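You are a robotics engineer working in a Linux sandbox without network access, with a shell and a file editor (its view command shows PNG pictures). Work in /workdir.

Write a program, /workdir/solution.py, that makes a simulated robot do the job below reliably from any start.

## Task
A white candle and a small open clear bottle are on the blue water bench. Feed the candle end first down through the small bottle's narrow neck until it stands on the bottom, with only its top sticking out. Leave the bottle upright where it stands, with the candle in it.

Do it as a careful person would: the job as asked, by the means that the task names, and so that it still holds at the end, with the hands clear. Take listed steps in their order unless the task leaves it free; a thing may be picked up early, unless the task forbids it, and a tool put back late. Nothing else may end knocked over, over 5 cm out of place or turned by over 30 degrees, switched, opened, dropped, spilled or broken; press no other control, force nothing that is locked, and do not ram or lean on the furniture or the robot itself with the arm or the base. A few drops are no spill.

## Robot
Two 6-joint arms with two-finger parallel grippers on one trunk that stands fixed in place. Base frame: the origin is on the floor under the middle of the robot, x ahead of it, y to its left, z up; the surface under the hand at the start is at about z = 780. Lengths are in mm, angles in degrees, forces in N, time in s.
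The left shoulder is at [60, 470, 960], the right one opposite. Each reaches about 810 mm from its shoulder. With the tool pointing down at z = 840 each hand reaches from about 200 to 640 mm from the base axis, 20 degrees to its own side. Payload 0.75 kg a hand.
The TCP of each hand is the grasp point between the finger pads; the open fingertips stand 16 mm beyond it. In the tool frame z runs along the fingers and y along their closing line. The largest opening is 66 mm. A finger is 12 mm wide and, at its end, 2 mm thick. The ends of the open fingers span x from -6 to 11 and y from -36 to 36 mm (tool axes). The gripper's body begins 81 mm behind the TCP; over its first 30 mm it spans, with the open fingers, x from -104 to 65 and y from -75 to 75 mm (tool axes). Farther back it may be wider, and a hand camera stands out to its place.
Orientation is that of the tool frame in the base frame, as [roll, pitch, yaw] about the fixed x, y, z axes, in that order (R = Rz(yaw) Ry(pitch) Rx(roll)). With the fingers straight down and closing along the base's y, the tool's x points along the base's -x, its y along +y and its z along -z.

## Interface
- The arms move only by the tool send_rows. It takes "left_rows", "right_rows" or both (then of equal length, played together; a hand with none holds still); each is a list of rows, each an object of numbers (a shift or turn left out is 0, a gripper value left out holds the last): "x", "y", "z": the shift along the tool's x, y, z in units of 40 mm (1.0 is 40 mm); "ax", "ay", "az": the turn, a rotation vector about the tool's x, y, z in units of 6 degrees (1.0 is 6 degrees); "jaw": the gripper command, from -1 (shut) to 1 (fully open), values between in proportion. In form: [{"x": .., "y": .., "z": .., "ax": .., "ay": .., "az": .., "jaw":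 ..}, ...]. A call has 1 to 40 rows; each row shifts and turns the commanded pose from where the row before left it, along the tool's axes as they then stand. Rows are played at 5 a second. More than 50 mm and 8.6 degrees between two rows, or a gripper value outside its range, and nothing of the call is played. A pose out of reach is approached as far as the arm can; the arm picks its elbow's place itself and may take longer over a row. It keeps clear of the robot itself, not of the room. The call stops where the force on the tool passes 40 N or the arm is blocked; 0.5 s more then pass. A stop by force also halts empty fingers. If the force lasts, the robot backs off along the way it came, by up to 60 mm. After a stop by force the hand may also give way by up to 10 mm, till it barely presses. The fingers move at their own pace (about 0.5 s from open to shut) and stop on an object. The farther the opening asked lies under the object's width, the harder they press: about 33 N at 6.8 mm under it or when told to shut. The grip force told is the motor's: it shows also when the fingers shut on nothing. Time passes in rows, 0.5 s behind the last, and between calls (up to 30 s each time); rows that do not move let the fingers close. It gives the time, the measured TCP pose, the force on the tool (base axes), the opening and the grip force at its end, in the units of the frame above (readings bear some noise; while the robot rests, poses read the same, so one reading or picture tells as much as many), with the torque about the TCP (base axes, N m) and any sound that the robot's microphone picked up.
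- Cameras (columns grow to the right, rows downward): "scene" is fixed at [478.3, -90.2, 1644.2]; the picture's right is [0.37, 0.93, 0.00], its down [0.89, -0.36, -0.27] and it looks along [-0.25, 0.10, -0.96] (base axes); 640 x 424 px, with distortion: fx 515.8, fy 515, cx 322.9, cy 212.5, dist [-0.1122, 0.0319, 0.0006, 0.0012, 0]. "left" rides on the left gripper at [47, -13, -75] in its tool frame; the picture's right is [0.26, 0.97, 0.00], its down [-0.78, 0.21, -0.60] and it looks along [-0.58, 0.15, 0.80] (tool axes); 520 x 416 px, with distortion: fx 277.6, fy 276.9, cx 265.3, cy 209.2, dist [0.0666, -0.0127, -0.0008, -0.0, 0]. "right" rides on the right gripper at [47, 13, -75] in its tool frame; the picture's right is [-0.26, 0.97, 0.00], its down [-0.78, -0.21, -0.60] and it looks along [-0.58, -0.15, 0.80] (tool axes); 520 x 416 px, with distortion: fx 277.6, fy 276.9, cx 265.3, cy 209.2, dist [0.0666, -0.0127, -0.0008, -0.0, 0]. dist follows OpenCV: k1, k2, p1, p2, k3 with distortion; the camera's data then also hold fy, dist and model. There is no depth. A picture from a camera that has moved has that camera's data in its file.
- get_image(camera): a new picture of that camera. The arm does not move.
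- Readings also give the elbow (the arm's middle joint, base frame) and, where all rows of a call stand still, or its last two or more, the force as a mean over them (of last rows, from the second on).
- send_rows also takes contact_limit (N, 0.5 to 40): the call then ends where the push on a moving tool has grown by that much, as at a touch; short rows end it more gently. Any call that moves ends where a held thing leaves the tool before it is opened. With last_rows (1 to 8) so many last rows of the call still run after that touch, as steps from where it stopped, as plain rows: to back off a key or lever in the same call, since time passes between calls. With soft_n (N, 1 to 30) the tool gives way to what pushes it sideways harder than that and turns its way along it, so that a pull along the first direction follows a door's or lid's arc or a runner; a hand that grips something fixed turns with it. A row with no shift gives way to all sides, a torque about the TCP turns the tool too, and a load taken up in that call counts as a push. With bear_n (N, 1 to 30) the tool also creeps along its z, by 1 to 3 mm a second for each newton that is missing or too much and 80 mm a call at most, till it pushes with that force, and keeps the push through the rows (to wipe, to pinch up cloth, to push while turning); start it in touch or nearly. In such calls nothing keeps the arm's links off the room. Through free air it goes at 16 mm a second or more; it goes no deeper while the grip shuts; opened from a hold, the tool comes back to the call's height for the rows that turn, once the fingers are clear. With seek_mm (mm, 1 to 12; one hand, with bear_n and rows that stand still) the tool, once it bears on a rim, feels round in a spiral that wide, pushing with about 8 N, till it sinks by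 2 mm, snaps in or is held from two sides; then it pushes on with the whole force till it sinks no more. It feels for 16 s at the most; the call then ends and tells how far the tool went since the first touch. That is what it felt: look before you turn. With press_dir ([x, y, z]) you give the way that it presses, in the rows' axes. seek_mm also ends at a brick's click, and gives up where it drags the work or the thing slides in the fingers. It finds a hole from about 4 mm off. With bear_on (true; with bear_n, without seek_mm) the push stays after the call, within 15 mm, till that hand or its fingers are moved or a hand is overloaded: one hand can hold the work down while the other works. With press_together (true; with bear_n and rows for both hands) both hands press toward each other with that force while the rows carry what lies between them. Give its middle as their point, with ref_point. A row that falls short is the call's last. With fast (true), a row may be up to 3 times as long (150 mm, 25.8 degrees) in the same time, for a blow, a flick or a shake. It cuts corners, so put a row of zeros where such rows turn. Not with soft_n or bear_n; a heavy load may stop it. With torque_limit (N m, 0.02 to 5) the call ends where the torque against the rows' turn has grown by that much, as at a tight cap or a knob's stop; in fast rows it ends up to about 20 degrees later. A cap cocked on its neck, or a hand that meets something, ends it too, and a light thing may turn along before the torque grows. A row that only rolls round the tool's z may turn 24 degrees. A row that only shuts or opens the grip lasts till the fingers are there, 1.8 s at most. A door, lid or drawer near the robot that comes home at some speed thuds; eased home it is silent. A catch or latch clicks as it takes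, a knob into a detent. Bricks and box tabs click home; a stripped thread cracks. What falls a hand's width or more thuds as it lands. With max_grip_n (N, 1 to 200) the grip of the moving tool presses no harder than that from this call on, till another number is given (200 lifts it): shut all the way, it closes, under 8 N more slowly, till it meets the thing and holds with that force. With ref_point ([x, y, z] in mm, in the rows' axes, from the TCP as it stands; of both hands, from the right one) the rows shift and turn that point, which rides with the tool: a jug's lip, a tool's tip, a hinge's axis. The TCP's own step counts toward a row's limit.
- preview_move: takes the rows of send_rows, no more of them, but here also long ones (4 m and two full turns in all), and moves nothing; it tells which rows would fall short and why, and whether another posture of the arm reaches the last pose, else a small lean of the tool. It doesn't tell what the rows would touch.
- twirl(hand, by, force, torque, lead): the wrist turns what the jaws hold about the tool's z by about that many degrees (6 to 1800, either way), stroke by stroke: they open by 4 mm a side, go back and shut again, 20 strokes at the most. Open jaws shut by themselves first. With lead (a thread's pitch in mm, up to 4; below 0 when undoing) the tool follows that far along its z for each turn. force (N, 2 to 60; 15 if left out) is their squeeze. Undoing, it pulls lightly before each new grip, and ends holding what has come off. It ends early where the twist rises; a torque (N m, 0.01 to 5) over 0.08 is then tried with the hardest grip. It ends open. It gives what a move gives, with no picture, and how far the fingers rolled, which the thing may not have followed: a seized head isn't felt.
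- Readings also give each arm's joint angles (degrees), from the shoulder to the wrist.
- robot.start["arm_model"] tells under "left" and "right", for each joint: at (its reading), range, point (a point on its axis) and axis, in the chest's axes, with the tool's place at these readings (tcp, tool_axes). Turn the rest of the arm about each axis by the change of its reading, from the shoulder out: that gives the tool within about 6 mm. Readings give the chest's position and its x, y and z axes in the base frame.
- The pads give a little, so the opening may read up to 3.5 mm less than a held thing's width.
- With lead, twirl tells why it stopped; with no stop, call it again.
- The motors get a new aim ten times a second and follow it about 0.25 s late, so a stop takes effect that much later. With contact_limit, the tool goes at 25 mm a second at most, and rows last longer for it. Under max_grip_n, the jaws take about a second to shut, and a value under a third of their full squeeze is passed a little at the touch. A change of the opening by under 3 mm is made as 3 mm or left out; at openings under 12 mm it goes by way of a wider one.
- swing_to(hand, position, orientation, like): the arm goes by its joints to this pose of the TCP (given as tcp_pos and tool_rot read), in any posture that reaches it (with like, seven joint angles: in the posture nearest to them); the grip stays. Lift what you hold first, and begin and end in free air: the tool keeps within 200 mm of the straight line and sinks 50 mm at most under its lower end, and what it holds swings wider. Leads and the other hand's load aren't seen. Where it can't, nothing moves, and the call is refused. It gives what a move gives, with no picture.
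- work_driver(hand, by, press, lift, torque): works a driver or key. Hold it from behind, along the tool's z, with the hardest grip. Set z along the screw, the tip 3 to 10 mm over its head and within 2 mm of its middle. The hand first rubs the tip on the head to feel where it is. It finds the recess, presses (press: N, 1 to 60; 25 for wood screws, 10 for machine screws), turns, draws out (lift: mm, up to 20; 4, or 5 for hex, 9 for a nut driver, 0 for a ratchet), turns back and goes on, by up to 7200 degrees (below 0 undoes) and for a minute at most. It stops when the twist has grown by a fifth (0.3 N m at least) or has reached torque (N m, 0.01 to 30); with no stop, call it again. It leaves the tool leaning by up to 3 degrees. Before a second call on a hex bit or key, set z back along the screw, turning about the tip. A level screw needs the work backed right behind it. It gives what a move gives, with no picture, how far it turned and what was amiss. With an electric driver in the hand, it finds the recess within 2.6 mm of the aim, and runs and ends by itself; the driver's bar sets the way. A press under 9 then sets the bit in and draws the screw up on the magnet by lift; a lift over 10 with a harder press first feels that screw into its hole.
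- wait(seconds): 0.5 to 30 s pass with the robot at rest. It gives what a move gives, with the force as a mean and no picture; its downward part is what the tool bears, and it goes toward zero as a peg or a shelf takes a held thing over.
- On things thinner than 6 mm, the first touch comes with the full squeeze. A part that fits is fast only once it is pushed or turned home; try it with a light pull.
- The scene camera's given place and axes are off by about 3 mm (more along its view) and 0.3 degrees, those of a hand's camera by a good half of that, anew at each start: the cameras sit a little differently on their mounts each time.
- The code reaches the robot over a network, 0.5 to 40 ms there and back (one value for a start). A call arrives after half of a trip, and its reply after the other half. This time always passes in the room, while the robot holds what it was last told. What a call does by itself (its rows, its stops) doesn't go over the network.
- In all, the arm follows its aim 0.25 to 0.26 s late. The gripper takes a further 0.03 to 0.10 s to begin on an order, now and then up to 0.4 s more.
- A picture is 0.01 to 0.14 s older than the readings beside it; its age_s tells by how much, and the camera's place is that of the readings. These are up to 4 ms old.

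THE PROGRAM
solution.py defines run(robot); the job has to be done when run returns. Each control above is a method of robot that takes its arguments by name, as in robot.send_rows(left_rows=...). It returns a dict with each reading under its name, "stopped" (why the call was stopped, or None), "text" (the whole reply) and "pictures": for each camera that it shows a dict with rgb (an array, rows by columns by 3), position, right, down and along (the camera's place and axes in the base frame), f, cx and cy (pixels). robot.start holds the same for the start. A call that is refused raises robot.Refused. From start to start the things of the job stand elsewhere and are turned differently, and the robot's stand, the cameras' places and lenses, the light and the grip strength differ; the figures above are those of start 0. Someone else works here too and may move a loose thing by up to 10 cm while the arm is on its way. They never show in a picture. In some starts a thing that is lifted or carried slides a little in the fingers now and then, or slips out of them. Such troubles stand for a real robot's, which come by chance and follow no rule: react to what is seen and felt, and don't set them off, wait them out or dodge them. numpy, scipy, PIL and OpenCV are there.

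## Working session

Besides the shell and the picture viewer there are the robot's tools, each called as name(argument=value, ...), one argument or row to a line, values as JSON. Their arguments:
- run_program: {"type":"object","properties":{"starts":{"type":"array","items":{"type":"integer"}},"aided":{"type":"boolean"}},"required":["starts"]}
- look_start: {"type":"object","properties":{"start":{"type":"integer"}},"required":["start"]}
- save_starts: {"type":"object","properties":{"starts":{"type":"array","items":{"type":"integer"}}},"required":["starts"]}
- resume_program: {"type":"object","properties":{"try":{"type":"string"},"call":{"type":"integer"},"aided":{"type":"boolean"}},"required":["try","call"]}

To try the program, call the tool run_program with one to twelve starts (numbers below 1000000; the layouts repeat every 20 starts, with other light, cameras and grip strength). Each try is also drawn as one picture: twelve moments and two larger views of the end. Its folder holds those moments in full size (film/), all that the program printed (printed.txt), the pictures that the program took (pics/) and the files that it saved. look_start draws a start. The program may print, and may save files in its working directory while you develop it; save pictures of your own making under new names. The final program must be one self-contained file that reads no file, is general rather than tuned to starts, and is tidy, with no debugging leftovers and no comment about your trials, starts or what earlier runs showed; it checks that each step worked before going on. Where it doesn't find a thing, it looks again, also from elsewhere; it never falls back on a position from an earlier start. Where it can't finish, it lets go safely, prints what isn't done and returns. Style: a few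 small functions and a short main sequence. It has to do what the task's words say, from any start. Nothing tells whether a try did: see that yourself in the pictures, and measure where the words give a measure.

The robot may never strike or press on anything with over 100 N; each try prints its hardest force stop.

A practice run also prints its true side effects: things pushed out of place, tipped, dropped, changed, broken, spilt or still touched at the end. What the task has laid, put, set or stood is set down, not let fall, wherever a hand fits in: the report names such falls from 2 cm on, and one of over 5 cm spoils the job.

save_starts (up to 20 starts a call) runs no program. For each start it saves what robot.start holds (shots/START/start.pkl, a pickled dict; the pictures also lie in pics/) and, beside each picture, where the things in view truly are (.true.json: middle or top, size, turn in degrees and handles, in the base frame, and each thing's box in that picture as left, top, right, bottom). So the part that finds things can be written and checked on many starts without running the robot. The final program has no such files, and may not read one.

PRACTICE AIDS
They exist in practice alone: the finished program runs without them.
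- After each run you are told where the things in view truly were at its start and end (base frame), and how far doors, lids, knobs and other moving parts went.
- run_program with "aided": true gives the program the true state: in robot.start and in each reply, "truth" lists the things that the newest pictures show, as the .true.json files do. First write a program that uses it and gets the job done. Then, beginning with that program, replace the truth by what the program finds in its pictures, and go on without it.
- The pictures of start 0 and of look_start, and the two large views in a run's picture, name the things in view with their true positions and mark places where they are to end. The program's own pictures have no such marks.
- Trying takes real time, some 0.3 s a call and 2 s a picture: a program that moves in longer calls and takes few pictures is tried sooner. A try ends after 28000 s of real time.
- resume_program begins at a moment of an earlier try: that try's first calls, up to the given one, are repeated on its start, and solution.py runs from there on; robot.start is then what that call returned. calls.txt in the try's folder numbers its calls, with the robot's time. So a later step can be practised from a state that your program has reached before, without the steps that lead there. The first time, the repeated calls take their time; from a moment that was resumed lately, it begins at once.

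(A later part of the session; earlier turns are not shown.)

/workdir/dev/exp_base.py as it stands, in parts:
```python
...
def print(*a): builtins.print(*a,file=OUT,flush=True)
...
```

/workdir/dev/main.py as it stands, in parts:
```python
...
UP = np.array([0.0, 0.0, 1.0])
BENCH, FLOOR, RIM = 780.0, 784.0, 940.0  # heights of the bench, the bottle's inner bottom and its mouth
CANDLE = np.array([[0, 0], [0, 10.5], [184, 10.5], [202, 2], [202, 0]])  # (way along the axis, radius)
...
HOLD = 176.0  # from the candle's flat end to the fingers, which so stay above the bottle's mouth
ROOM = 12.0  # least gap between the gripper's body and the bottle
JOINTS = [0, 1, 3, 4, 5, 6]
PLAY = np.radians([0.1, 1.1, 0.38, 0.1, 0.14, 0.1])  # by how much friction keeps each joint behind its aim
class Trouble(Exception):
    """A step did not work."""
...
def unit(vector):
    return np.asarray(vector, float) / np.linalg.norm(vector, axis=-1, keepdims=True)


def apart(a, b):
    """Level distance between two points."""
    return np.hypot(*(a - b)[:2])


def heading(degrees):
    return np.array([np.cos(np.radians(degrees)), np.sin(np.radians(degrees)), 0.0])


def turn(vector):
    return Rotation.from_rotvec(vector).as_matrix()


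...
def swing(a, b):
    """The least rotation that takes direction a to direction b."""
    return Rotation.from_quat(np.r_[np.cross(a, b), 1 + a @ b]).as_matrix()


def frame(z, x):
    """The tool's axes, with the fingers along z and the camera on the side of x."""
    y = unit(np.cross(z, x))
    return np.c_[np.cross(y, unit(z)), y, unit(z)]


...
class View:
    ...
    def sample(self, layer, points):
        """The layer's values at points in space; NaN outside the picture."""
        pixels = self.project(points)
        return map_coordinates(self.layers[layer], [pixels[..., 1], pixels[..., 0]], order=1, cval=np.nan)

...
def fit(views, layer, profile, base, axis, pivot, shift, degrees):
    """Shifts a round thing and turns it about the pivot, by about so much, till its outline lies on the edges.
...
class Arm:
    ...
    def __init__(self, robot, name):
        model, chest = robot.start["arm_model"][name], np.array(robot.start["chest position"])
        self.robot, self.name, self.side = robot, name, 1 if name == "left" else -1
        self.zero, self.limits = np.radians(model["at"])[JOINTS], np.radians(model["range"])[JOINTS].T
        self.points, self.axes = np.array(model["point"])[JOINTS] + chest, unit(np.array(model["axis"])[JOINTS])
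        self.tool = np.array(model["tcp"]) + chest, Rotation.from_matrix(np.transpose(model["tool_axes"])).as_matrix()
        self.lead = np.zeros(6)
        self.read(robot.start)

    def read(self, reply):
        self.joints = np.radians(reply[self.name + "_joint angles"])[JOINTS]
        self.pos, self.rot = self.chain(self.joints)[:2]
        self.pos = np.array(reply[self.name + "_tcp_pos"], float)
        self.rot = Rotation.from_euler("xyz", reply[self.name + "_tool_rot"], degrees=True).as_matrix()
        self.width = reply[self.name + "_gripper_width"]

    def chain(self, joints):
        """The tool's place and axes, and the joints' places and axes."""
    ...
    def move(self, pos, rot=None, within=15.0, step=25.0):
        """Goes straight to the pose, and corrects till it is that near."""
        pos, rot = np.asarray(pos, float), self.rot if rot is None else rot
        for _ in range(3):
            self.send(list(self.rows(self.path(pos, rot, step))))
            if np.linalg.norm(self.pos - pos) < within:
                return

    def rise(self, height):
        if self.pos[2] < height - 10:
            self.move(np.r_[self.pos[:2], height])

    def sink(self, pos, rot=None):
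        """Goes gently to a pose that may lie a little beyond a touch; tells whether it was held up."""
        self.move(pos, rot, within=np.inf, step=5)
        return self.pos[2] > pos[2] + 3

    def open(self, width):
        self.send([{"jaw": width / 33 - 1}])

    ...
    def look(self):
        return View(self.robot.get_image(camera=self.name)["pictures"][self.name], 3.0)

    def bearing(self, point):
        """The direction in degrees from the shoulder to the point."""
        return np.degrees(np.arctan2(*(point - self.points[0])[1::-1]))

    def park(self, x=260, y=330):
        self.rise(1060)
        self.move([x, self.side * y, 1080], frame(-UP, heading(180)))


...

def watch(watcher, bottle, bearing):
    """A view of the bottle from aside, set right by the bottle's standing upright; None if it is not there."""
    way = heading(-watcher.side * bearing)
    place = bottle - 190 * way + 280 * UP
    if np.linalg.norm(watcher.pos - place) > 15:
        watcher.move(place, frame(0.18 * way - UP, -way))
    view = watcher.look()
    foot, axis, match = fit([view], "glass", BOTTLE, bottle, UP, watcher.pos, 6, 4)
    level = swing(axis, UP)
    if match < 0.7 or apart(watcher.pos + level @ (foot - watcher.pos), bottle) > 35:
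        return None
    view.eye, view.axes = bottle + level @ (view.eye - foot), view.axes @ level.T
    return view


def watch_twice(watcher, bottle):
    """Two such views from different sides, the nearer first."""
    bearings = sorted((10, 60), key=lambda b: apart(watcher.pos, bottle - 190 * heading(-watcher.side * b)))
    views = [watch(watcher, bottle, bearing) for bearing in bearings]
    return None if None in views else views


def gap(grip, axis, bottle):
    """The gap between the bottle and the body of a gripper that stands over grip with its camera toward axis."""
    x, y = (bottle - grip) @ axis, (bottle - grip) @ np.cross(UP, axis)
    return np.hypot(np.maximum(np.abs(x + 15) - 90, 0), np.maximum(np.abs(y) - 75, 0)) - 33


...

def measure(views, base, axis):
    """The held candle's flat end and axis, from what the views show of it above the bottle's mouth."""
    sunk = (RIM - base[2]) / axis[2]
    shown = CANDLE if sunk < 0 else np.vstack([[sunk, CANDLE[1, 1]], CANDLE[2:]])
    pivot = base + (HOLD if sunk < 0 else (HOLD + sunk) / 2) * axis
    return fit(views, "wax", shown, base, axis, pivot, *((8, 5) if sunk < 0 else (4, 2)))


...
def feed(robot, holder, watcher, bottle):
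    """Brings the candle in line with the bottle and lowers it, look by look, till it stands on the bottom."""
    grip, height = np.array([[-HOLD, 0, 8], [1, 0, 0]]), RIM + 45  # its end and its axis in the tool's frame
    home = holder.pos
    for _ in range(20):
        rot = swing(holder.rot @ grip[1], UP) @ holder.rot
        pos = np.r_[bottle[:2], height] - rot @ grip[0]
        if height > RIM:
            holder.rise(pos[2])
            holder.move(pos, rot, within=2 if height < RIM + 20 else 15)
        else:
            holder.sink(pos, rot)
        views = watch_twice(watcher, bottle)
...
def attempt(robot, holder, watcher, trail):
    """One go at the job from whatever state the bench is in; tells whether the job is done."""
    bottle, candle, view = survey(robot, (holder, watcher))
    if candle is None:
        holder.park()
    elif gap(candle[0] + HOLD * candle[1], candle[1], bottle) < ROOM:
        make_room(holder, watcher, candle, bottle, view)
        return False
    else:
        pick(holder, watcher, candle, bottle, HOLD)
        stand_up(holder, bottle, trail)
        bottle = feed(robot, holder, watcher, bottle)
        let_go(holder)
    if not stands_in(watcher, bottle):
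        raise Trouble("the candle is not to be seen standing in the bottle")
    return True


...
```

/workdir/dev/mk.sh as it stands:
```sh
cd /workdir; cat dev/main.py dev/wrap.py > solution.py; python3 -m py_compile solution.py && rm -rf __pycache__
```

```bash
cd /workdir; cut -c1-190 runs/008_start5/out.txt; echo; cut -c1-190 runs/008_start3/out.txt | head -40
```

```text
0 == survey
1    TRUTH school [337.0, -138.0, 860.0] -63.0 0
1 move l [ 334.3  115.1 1060. ] calls 1 err [-0.3  0.8 -4.3] [ 0.2  0.1 -0. ] w 66.1 F [-13.3, 16.0, -10.8] t 1.5
2 move l [ 260.  330. 1080.] calls 1 err [-2.  -0.5  5.4] [-1.  -0.5 -0. ] w 66.1 F [9.7, -8.8, 7.3] t 4.5
3 move r [ 348.9 -230.9 1060. ] calls 1 err [-0.8 -0.9 -1.3] [-0.   0.1 -0. ] w 66.1 F [-0.8, -2.0, -9.9] t 6.0
4 move r [ 260. -330. 1080.] calls 1 err [1.  1.8 3.3] [ 0.4 -0.5  0.1] w 66.1 F [11.3, 6.6, 6.5] t 8.1
5    TRUTH candle [320.0, 70.0, 789.0] 0.0 90
5    find_bottle -> [ 335.1 -135.   780. ]
5    find_candle -> ([318.5 172.2 789. ] [  -0. -100.    0.])
5 == pick
7 move l [317.8  -3.8 979. ] calls 1 err [  2.5   3.1 -10.1] [1.1 0.1 0.1] w 46.1 F [-14.4, 26.9, -8.1] t 13.2
8    close_look -> ([315.6 180.4 790.1] [   6. -100.   -0.] M)
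9 move r [ 240.1 -299.6 1060. ] calls 1 err [-1.9 -1.7 -0.2] [-0.  -0.2 -0.6] w 66.1 F [9.3, 5.8, 7.5] t 16.4
11 move l [327.    4.7 865. ] calls 1 err [-0.7 -0.4  2.4] [-0.1 -0.  -0.1] w 46.1 F [3.8, -5.5, 5.4] t 18.3
12    close_look -> ([315.7 176.  782.8] [   5. -100.   -0.] M)
15 move l [324.8   0.3 820. ] calls 3 err [ 0.4 -1.3  2.3] [-0.6 -0.1 -0.1] w 46.1 F [12.7, -24.3, -4.0] t 21.9
16    close_look -> ([315.7 177.9 783.4] [   5. -100.    0.] M)
17 move l [324.3   2.1 790. ] calls 1 err [ 1.  -0.4  6.9] [-0.4 -0.1  0.1] w 45.5 F [4.6, -7.7, 12.1] t 24.3
18    close_look -> ([315.6 178.2 782.3] [   4. -100.   -0.] M)
19 == stand_up
20 move l [ 328.7    2.9 1000. ] calls 1 err [ 1.3 -0.6 -4.4] [0.4 0.3 0. ] w 19.3 F [-16.1, 27.8, -9.4] t 28.0
21 move l [ 328.7    2.9 1161. ] calls 1 err [-2.3 -0.6  0. ] [-0.1  0.4 -0.3] w 19.3 F [-0.2, -2.7, 5.4] t 32.1
21 == feed
22 move l [ 334.8 -127.  1161. ] calls 1 err [ 0.3 -1.2 -2.8] [0.2 0.1 0.1] w 19.3 F [-10.1, 17.2, -3.4] t 34.3
23    TRUTH candle [348.0, -135.0, 1085.0] 9.0 5
24 move r [ 148. -168. 1060.] calls 1 err [-2.2 -0.3 -8.4] [-1.5  0.   0.3] w 66.1 F [-1.0, -12.9, -10.0] t 37.0
25    TRUTH candle [348.0, -135.0, 1086.0] 9.0 5
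25    measure -> ([ 352.6 -137.9  986.1] [ -5.   7. 100.] 0.91)
25    next_height -> 968.00
26 move l [ 325.9 -137.4 1141. ] calls 1 err [ 0.2 -1.   0.6] [ 0.1 -0.5  0.1] w 19.3 F [-10.0, 18.6, -3.3] t 38.3
27    TRUTH candle [336.0, -140.0, 1069.0] 9.0 1
28 move r [ 240.1 -299.6 1060. ] calls 1 err [ 0.3 -0.1  4.6] [ 1.3 -0.1 -0.1] w 66.1 F [8.1, 10.1, 5.5] t 41.1
29    TRUTH candle [336.0, -141.0, 1070.0] 9.0 1
29    measure -> ([ 336.7 -136.4  968.8] [ -0.   1. 100.] 0.98)
29    next_height -> 952.00
30 move l [ 325.  -138.2 1124.8] calls 1 err [-1.1 -0.7  0.2] [-0.2  0.  -0.2] w 19.3 F [3.0, -1.9, 4.9] t 42.4
31    TRUTH candle [334.0, -140.0, 1051.0] 8.0 0
32 move r [ 148. -168. 1060.] calls 1 err [ 0.1 -0.8 -6.9] [-1.   0.3  0. ] w 66.1 F [-0.6, -12.8, -8.2] t 45.1
33    TRUTH candle [333.0, -140.0, 1050.0] 8.0 1
33    measure -> ([ 333.  -135.5  949.7] [  0.  -1. 100.] 1.00)
33    next_height -> 922.00
34 move l [ 325.6 -137.4 1097.3] calls 1 err [-0.3  0.6 -1.5] [ 0.4  0.1 -0. ] w 19.3 F [1.1, -3.0, 6.1] t 47.4
35    TRUTH candle [335.0, -137.0, 1021.0] 8.0 1
36 move r [ 240.1 -299.6 1060. ] calls 1 err [-2.3  0.4  4.1] [ 1.1 -0.2 -0.1] w 66.1 F [8.2, 8.9, 6.3] t 50.2
37    TRUTH candle [335.0, -137.0, 1019.0] 8.0 1
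37    measure -> ([ 333.4 -132.4  920.5] [  0.  -1. 100.] 0.87)
37    next_height -> 870.51
38 move l [ 326.2 -137.3 1045.8] calls 1 err [ 1.3 -0.1  0.5] [-0.1  0.3  0.5] w 19.3 F [0.5, -3.5, 6.0] t 53.3
39    TRUTH candle [337.0, -138.0, 969.0] 9.0 1
40 move r [ 148. -168. 1060.] calls 1 err [ 1.2  0.4 -5. ] [-1.   0.2  0.4] w 66.1 F [-1.3, -12.8, -9.2] t 56.0
41    TRUTH candle [337.0, -138.0, 968.0] 9.0 1
41    measure -> ([ 335.7 -133.9  869.3] [  1.  -0. 100.] 0.89)
41    next_height -> 819.27
42 move l [ 325.9 -137.9  996.3] calls 1 err [-0.6 -0.7  1.6] [ 0.1 -0.1 -0.1] w 19.3 F [2.0, -3.5, 5.1] t 59.1
43    TRUTH candle [336.0, -139.0, 919.0] 9.0 1
44 move r [ 240.1 -299.6 1060. ] calls 1 err [-2.3  0.6  2.2] [ 1.1 -0.3 -0.2] w 66.1 F [8.2, 8.6, 4.9] t 61.9
45    TRUTH candle [335.0, -138.0, 918.0] 9.0 1
45    measure -> ([ 332.6 -134.8  819.5] [  1.  -1. 100.] 0.87)
45    next_height -> 794.00
46 move l [ 326.7 -137.3  972.4] calls 1 err [-0.7 -0.1 -0.7] [-0.2 -0.2  0.1] w 19.3 F [0.3, -3.0, 4.7] t 64.1
47    TRUTH candle [338.0, -138.0, 893.0] 9.0 1
48 move r [ 148. -168. 1060.] calls 1 err [ 2.4 -0.9 -5.1] [-1.2  0.3  0.3] w 66.1 F [-0.6, -13.3, -9.7] t 66.9
49    TRUTH candle [337.0, -138.0, 891.0] 9.0 1
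49    measure -> ([ 335.7 -136.   793. ] [ -0.   1. 100.] 0.66)
49    next_height -> 780.00
50 move l [ 325.8 -137.9  958.7] calls 1 err [1.  0.8 4.7] [-0.8  0.   0. ] w 19.3 F [-5.5, 8.4, 9.0] t 68.5
51    TRUTH candle [338.0, -137.0, 884.0] 9.0 1
52 move r [ 240.1 -299.6 1060. ] calls 1 err [-1.  -1.1  3.5] [ 1.1 -0.2 -0.3] w 66.1 F [8.3, 9.2, 5.2] t 71.3
53    measure -> ([ 338.3 -137.7  784.4] [ -2.   2. 100.] 0.76)
53 == let_go
55 move l [323.7 -67.3 971.6] calls 1 err [-0.1 -1.8  0.7] [0.1 0.1 0.1] w 65.9 F [10.1, -15.6, -7.4] t 73.8
56 move l [ 323.6  -69.1 1150. ] calls 1 err [ 0.3  2.3 -0.4] [-0.  -0.4 -0.1] w 65.9 F [-0.1, -0.4, -9.7] t 76.4
57    TRUTH candle [340.0, -136.0, 884.0] 9.0 0
58 move r [ 148. -168. 1060.] calls 1 err [-0.7  0.9 -7.8] [-1.   0.4  0.3] w 66.1 F [-1.6, -12.4, -9.4] t 79.2
59    measure -> ([ 338.1 -131.1  783.4] [  0.  -1. 100.] 0.86)
59    stands_in -> True
60 move r [ 260. -330. 1080.] calls 1 err [-1.3 -1.2  2.6] [ 0.6  0.6 -0.2] w 66.1 F [-8.7, -6.0, -10.2] t 82.0
61 move l [ 260.  330. 1080.] calls 1 err [-1.9  1.6  2.7] [-1.6 -0.4  0.2] w 65.9 F [10.7, -6.9, 6.8] t 87.1

0 == survey
1    TRUTH school [402.0, -97.0, 860.0] -100.0 0
1 move l [ 370.   194.9 1060. ] calls 1 err [ 0.5  0.  -0.9] [0.1 0.1 0.1] w 66.1 F [-1.7, -0.1, -9.4] t 1.3
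2 move l [ 260.  330. 1080.] calls 1 err [-1.   1.5  2.2] [-0.4 -0.5 -0. ] w 66.1 F [10.0, -8.2, 5.4] t 3.9
3 move r [ 260. -330. 1080.] calls 1 err [-0.8 -0.1  0.4] [ 0.6 -0.6 -0.2] w 66.1 F [8.6, 6.9, 5.0] t 6.4
4    TRUTH candle [420.0, 120.0, 789.0] 0.0 90
4    find_bottle -> [ 396.7 -102.   780. ]
4    find_candle -> ([415.  215.6 789. ] [   0. -100.   -0.])
4 == pick
6 move l [415.   39.6 979. ] calls 1 err [-0.8 -2.7 -7.7] [ 0.8  0.7 -0.2] w 46.1 F [-17.8, 22.2, -7.5] t 11.6
7    close_look -> ([417.3 225.6 791.6] [  -0. -100.   -0.] M)
8 move r [ 301.7 -266.5 1060. ] calls 1 err [-0.5 -0.3 -2. ] [-0.7  1.1  0. ] w 66.1 F [-8.7, -8.2, -5.0] t 14.8
10 move l [416.7  49.6 865. ] calls 1 err [ 0.   2.1 -7. ] [0.7 0.5 0.1] w 46.1 F [8.8, -10.8, 2.7] t 16.8
11    close_look -> ([417.6 221.8 786.4] [   1. -100.   -0.] M)
13 move l [419.   45.8 820. ] calls 2 err [-1.2  0.5 -1.2] [ 0.2 -0.1  0.4] w 46.1 F [4.0, -3.6, 5.2] t 19.3
14    close_look -> ([418.3 222.8 784. ] [   1. -100.   -0.] M)
15 move l [419.7  46.8 790. ] calls 1 err [-0.7 -1.7  5.8] [-0.4  0.1 -0.6] w 46.6 F [-13.6, 16.4, 9.9] t 21.4
16    close_look -> ([419.1 223.2 784.2] [   1. -100.    0.] M)
17 == stand_up
17 TROUBLE the left arm does not reach [ 418.   43. 1000.]
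17 == put_back
18 move l [417.5  43.  810.8] calls 1 err [ -1.1   2.9 -10.6] [0.7 0.5 0.3] w 19.4 F [-0.2, 1.0, -8.2] t 23.5
19 move l [417.5  43.  791.8] calls 1 err [ 2.7 -0.6  5.1] [-0.4 -0.5  0.3] w 19.4 F [4.0, -5.3, 4.5] t 24.9
21 move l [420.2  42.4 980. ] calls 1 err [-0.9  0.6  1.5] [-0.2 -0.1 -0.2] w 46.4 F [-20.4, 22.9, -9.3] t 28.7
22 == survey
22 TROUBLE the left arm does not reach [ 420.   43. 1001.]
22 == put_back
23 == survey
23 TROUBLE the left arm does not reach [ 420.   43. 1001.]
23 == put_back
24 == survey
24 TROUBLE the left arm does not reach [ 420.   43. 1001.]
24 == put_back
25 == survey
25 TROUBLE the left arm does not reach [ 420.   43. 1002.]
25 == put_back
26 == survey
26 TROUBLE the left arm does not reach [ 420.   43. 1002.]
26 == put_back
27 == survey
```

View /workdir/runs/008_start5/film.png

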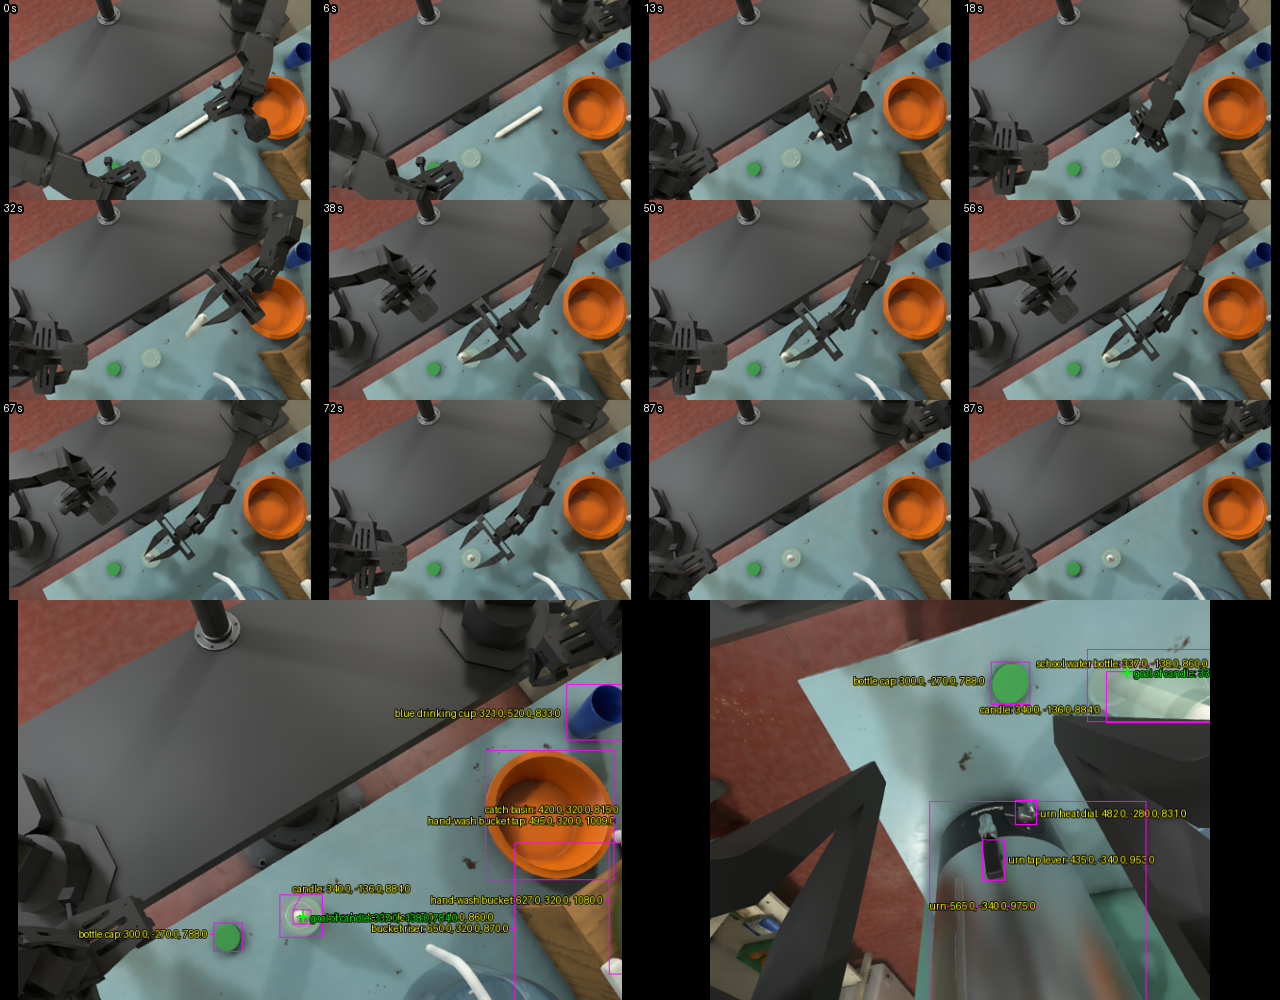

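```bash
cd /workdir/dev; python3 - <<'E'
s=open('main.py').read()
def rep(a,b):
    global s
    assert s.count(a)==1,(s.count(a),a); s=s.replace(a,b)
rep('''ROOM = 12.0  # least gap between the gripper's body and the bottle
''','''LEAN = 0.14  # slope of the fingers toward the wick as they take the candle
''')
rep('''def turn(vector):''','''def bearing(vector):
    return np.degrees(np.arctan2(vector[1], vector[0]))


def turn(vector):''')
rep('''        self.lead = np.zeros(6)
        self.read(robot.start)''','''        self.shoulder, self.lead = self.points[1], np.zeros(6)
        self.read(robot.start)''')
rep('''        self.pos, self.rot = self.chain(self.joints)[:2]
''','')
rep('''        if self.pos[2] < height - 10:
            self.move(np.r_[self.pos[:2], height])
''','''        pos = np.r_[self.pos[:2], height]
        if self.pos[2] < height - 4:
            self.move(pos, self.leant(pos, self.rot) if self.rot[2, 2] < -0.7 else self.rot)
''')
rep('''    def bearing(self, point):
        """The direction in degrees from the shoulder to the point."""
        return np.degrees(np.arctan2(*(point - self.points[0])[1::-1]))

    def park(self, x=260, y=330):
        self.rise(1060)
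        self.move([x, self.side * y, 1080], frame(-UP, heading(180)))
''','''    def spare(self, pos, fingers):
        """How much easy reach is left with the tool there and its fingers pointing that way."""
        return 580 - np.linalg.norm(pos - 200 * fingers - self.shoulder, axis=-1)

    def leant(self, pos, rot):
        """These axes of the tool, leant outward as far as it takes to reach pos with ease."""
        hinge = unit(np.cross(pos - self.shoulder, UP))
        leans = [turn(hinge * angle) @ rot for angle in np.radians(range(0, 50, 3))]
        return next((lean for lean in leans if self.spare(pos, lean[:, 2]) > 0), leans[-1])

    def roll(self):
        """Where the camera is round the hanging tool, from outward; the wrist cannot pass outward."""
        return (bearing(self.rot[:, 0]) - bearing(self.pos - self.shoulder)) % 360

    def downward(self, pos, way):
        """The tool's axes for taking a thing at pos, with the camera as nearly toward way as the wrist allows."""
        outward, roll = bearing(pos - self.shoulder), self.roll()
        way = heading(outward + np.clip(roll + (bearing(way) - outward - roll + 180) % 360 - 180, 13, 347))
        return frame(LEAN * way - UP, way)

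    def park(self, x=260, y=330):
        pos = np.array([x, self.side * y, 1080.0])
        self.rise(1030)
        self.move(pos, frame(-UP, self.shoulder - pos))
''')
rep('''def watch(watcher, bottle, bearing):''','''def watch(watcher, bottle, angle):''')
rep('''    way = heading(-watcher.side * bearing)
''','''    way = heading(-watcher.side * angle)
''')
rep('''        watcher.move(place, frame(0.18 * way - UP, -way))''','''        watcher.move(place, watcher.leant(place, frame(0.18 * way - UP, -way)))''')
rep('''    bearings = sorted((10, 60), key=lambda b: apart(watcher.pos, bottle - 190 * heading(-watcher.side * b)))
    views = [watch(watcher, bottle, bearing) for bearing in bearings]''','''    angles = sorted((10, 60), key=lambda angle: apart(watcher.pos, bottle - 190 * heading(-watcher.side * angle)))
    views = [watch(watcher, bottle, angle) for angle in angles]''')
a=s.index('def gap(');b=s.index('def measure(')
s=s[:a]+'''def room(holder, grip, axis, bottle):
    """By how much the hand can take the lying candle at grip, within reach and with its body clear of the bottle."""
    x, y = (bottle - grip) @ axis, (bottle - grip) @ np.cross(UP, axis)
    gap = np.hypot(np.maximum(np.abs(x + 27) - 90, 0), np.maximum(np.abs(y) - 75, 0)) - 45
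    return np.minimum(gap, holder.spare(grip, unit(LEAN * axis - UP)))


def close_look(holder, base, axis):
    """The lying candle as the hand's camera sees it, and the rotation that takes out the hand's unread tilt."""
    seen, way, match = fit([holder.look()], "wax", CANDLE, base, axis, holder.pos, 8, 4)
    if match < 0.7 or apart(seen + 100 * way, base + 100 * axis) > 45:
        raise Trouble("the candle is not where it was")
    level = swing(way, unit(way * [1, 1, 0]))
    return holder.pos + level @ (seen - holder.pos), level @ way, level


def pick(holder, watcher, candle, bottle, hold):
    """Grips the lying candle that far from its flat end, the fingertips on the bench."""
    (base, axis), level = candle, np.eye(3)
    holder.open(46)
    for height in (980, 865, 820, 820, 820):
        pos = np.r_[(base + hold * axis)[:2], height]
        rot = level.T @ holder.downward(pos, axis)
        holder.move(pos, holder.leant(pos, rot) if height > 850 else rot, within=15 if height > 850 else 3)
        if height > RIM and watch(watcher, bottle, 60) is None:
            raise Trouble("the bottle is not where it was")
        base, axis, level = close_look(holder, base, axis)
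        if height < 850 and apart(base + hold * axis, holder.pos) < 5:
            break
    for height in (790, 786, 782):
        if holder.sink(np.r_[(base + hold * axis)[:2], height], rot):
            break
    base, axis, _ = close_look(holder, base, axis)
    if abs((holder.pos - base) @ axis - hold) > 6:
        raise Trouble("the fingers came down beside their place on the candle")
    holder.open(0)
    if not holder.holds():
        raise Trouble("the fingers missed the candle")


def lay_down(holder, pos, rot):
    holder.move(pos + 18 * UP, rot, within=5)
    holder.sink(pos - 4 * UP, rot)
    holder.open(46)
    holder.rise(980)


def make_room(holder, watcher, candle, bottle, view):
    """Lays the candle a little aside, on free bench, where the hand has room to take it by its top."""
    base, axis = candle
    holds = [hold for hold in (100, 80, 120, 60, 140, 40, 25) if room(holder, base + hold * axis, axis, bottle) > 0]
    if not holds:
        raise Trouble("the candle lies where the hand cannot take it")
    shifts = np.mgrid[-150:151:10, -150:151:10, 0:1].reshape(3, -1).T
    spots = shifts[:, None] + np.mgrid[-10:211:10, -25:26:10].reshape(2, -1).T @ [axis, np.cross(UP, axis)]
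    own = (np.abs(spots @ axis - 100) < 115) & (np.abs(spots @ np.cross(UP, axis)) < 26)
    taken = 1 - (own | (view.sample("bench", base + spots) > 0.4)).mean(1)
    lack = sum(np.maximum(15 - room(holder, base + shifts + hold * axis, axis, bottle), 0) for hold in (holds[0], HOLD))
    shift = shifts[np.argmin(np.linalg.norm(shifts, axis=1) + 1000 * taken + 5 * lack)]
    pick(holder, watcher, candle, bottle, holds[0])
    pos, rot = holder.pos, holder.rot
    holder.move(pos + 20 * UP, rot, within=5)
    lay_down(holder, pos + shift, rot)


def stand_up(holder, bottle, trail):
    """Lifts the candle above the bottle's mouth and turns its flat end down; notes the poses in the trail."""
    spot, outward = holder.pos * [1, 1, 0] + 1000 * UP, bearing(holder.pos - holder.shoulder)
    near = spot - max(apart(spot, holder.shoulder) - 520, 0) * heading(outward)
    slant = -22 * holder.side  # keeps the wrist from lying straight, where it turns badly
    rolls = np.linspace(holder.roll(), slant % 360, int(abs(slant % 360 - holder.roll()) / 60) + 1)[1:]
    poses = [(spot, holder.leant(spot, holder.rot))]
    poses += [(near, frame(-UP, heading(outward + roll))) for roll in rolls]
    poses += [(np.r_[spot[:2], RIM + 45 + HOLD], frame(heading(bearing(bottle - holder.shoulder) + slant) + LEAN * UP, UP))]
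    trail.append((holder.pos, holder.rot))
    for pose in poses:
        holder.move(*pose)
        trail.append(pose)


'''+s[b:]
rep('''    grip, height = np.array([[-HOLD, 0, 8], [1, 0, 0]]), RIM + 45  # its end and its axis in the tool's frame
    home = holder.pos
''','''    grip = np.array([8 * holder.rot[:, 2] - HOLD * UP, UP]) @ holder.rot  # its end and its axis in the tool's frame
    home, height = holder.pos, RIM + 45
''')
rep('''    elif gap(candle[0] + HOLD * candle[1], candle[1], bottle) < ROOM:''','''    elif room(holder, candle[0] + HOLD * candle[1], candle[1], bottle) < 0:''')
open('main.py','w').write(s)
E
sh mk.sh
cat > sm.py <<'E'
import sys,glob,re,pickle,numpy as np
# summary of a batch
for d in sorted(glob.glob(f'/workdir/runs/{sys.argv[1]}_start*'),key=lambda d:int(d.split('start')[-1])):
    T=open(d+'/out.txt').read().splitlines()
    ms=[re.findall(r'[-\d.]+\)$',l)[0][:-1] for l in T if 'measure ->' in l]
    ws=[]
    for l in T:
        m=re.search(r'move l.* w ([\d.]+)',l)
        if m and float(m[1])<25 and (not ws or abs(float(m[1])-float(ws[-1]))>.35): ws.append(m[1])
    print(d.split('/')[-1],'|',' '.join(l.split()[-1] for l in T if '==' in l),'| q',' '.join(ms),'| w',' '.join(ws))
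    for l in T:
        if 'TROUBLE' in l or 'Traceback' in l or '-> None' in l: print('      ',l[:150])
    b=[l for l in T if 'TRUTH school' in l]
    if len(b)>1: print('       bottle:',' ; '.join(x.replace('   TRUTH school','') for x in b[:8]))
E
```

```text
(no output)
```

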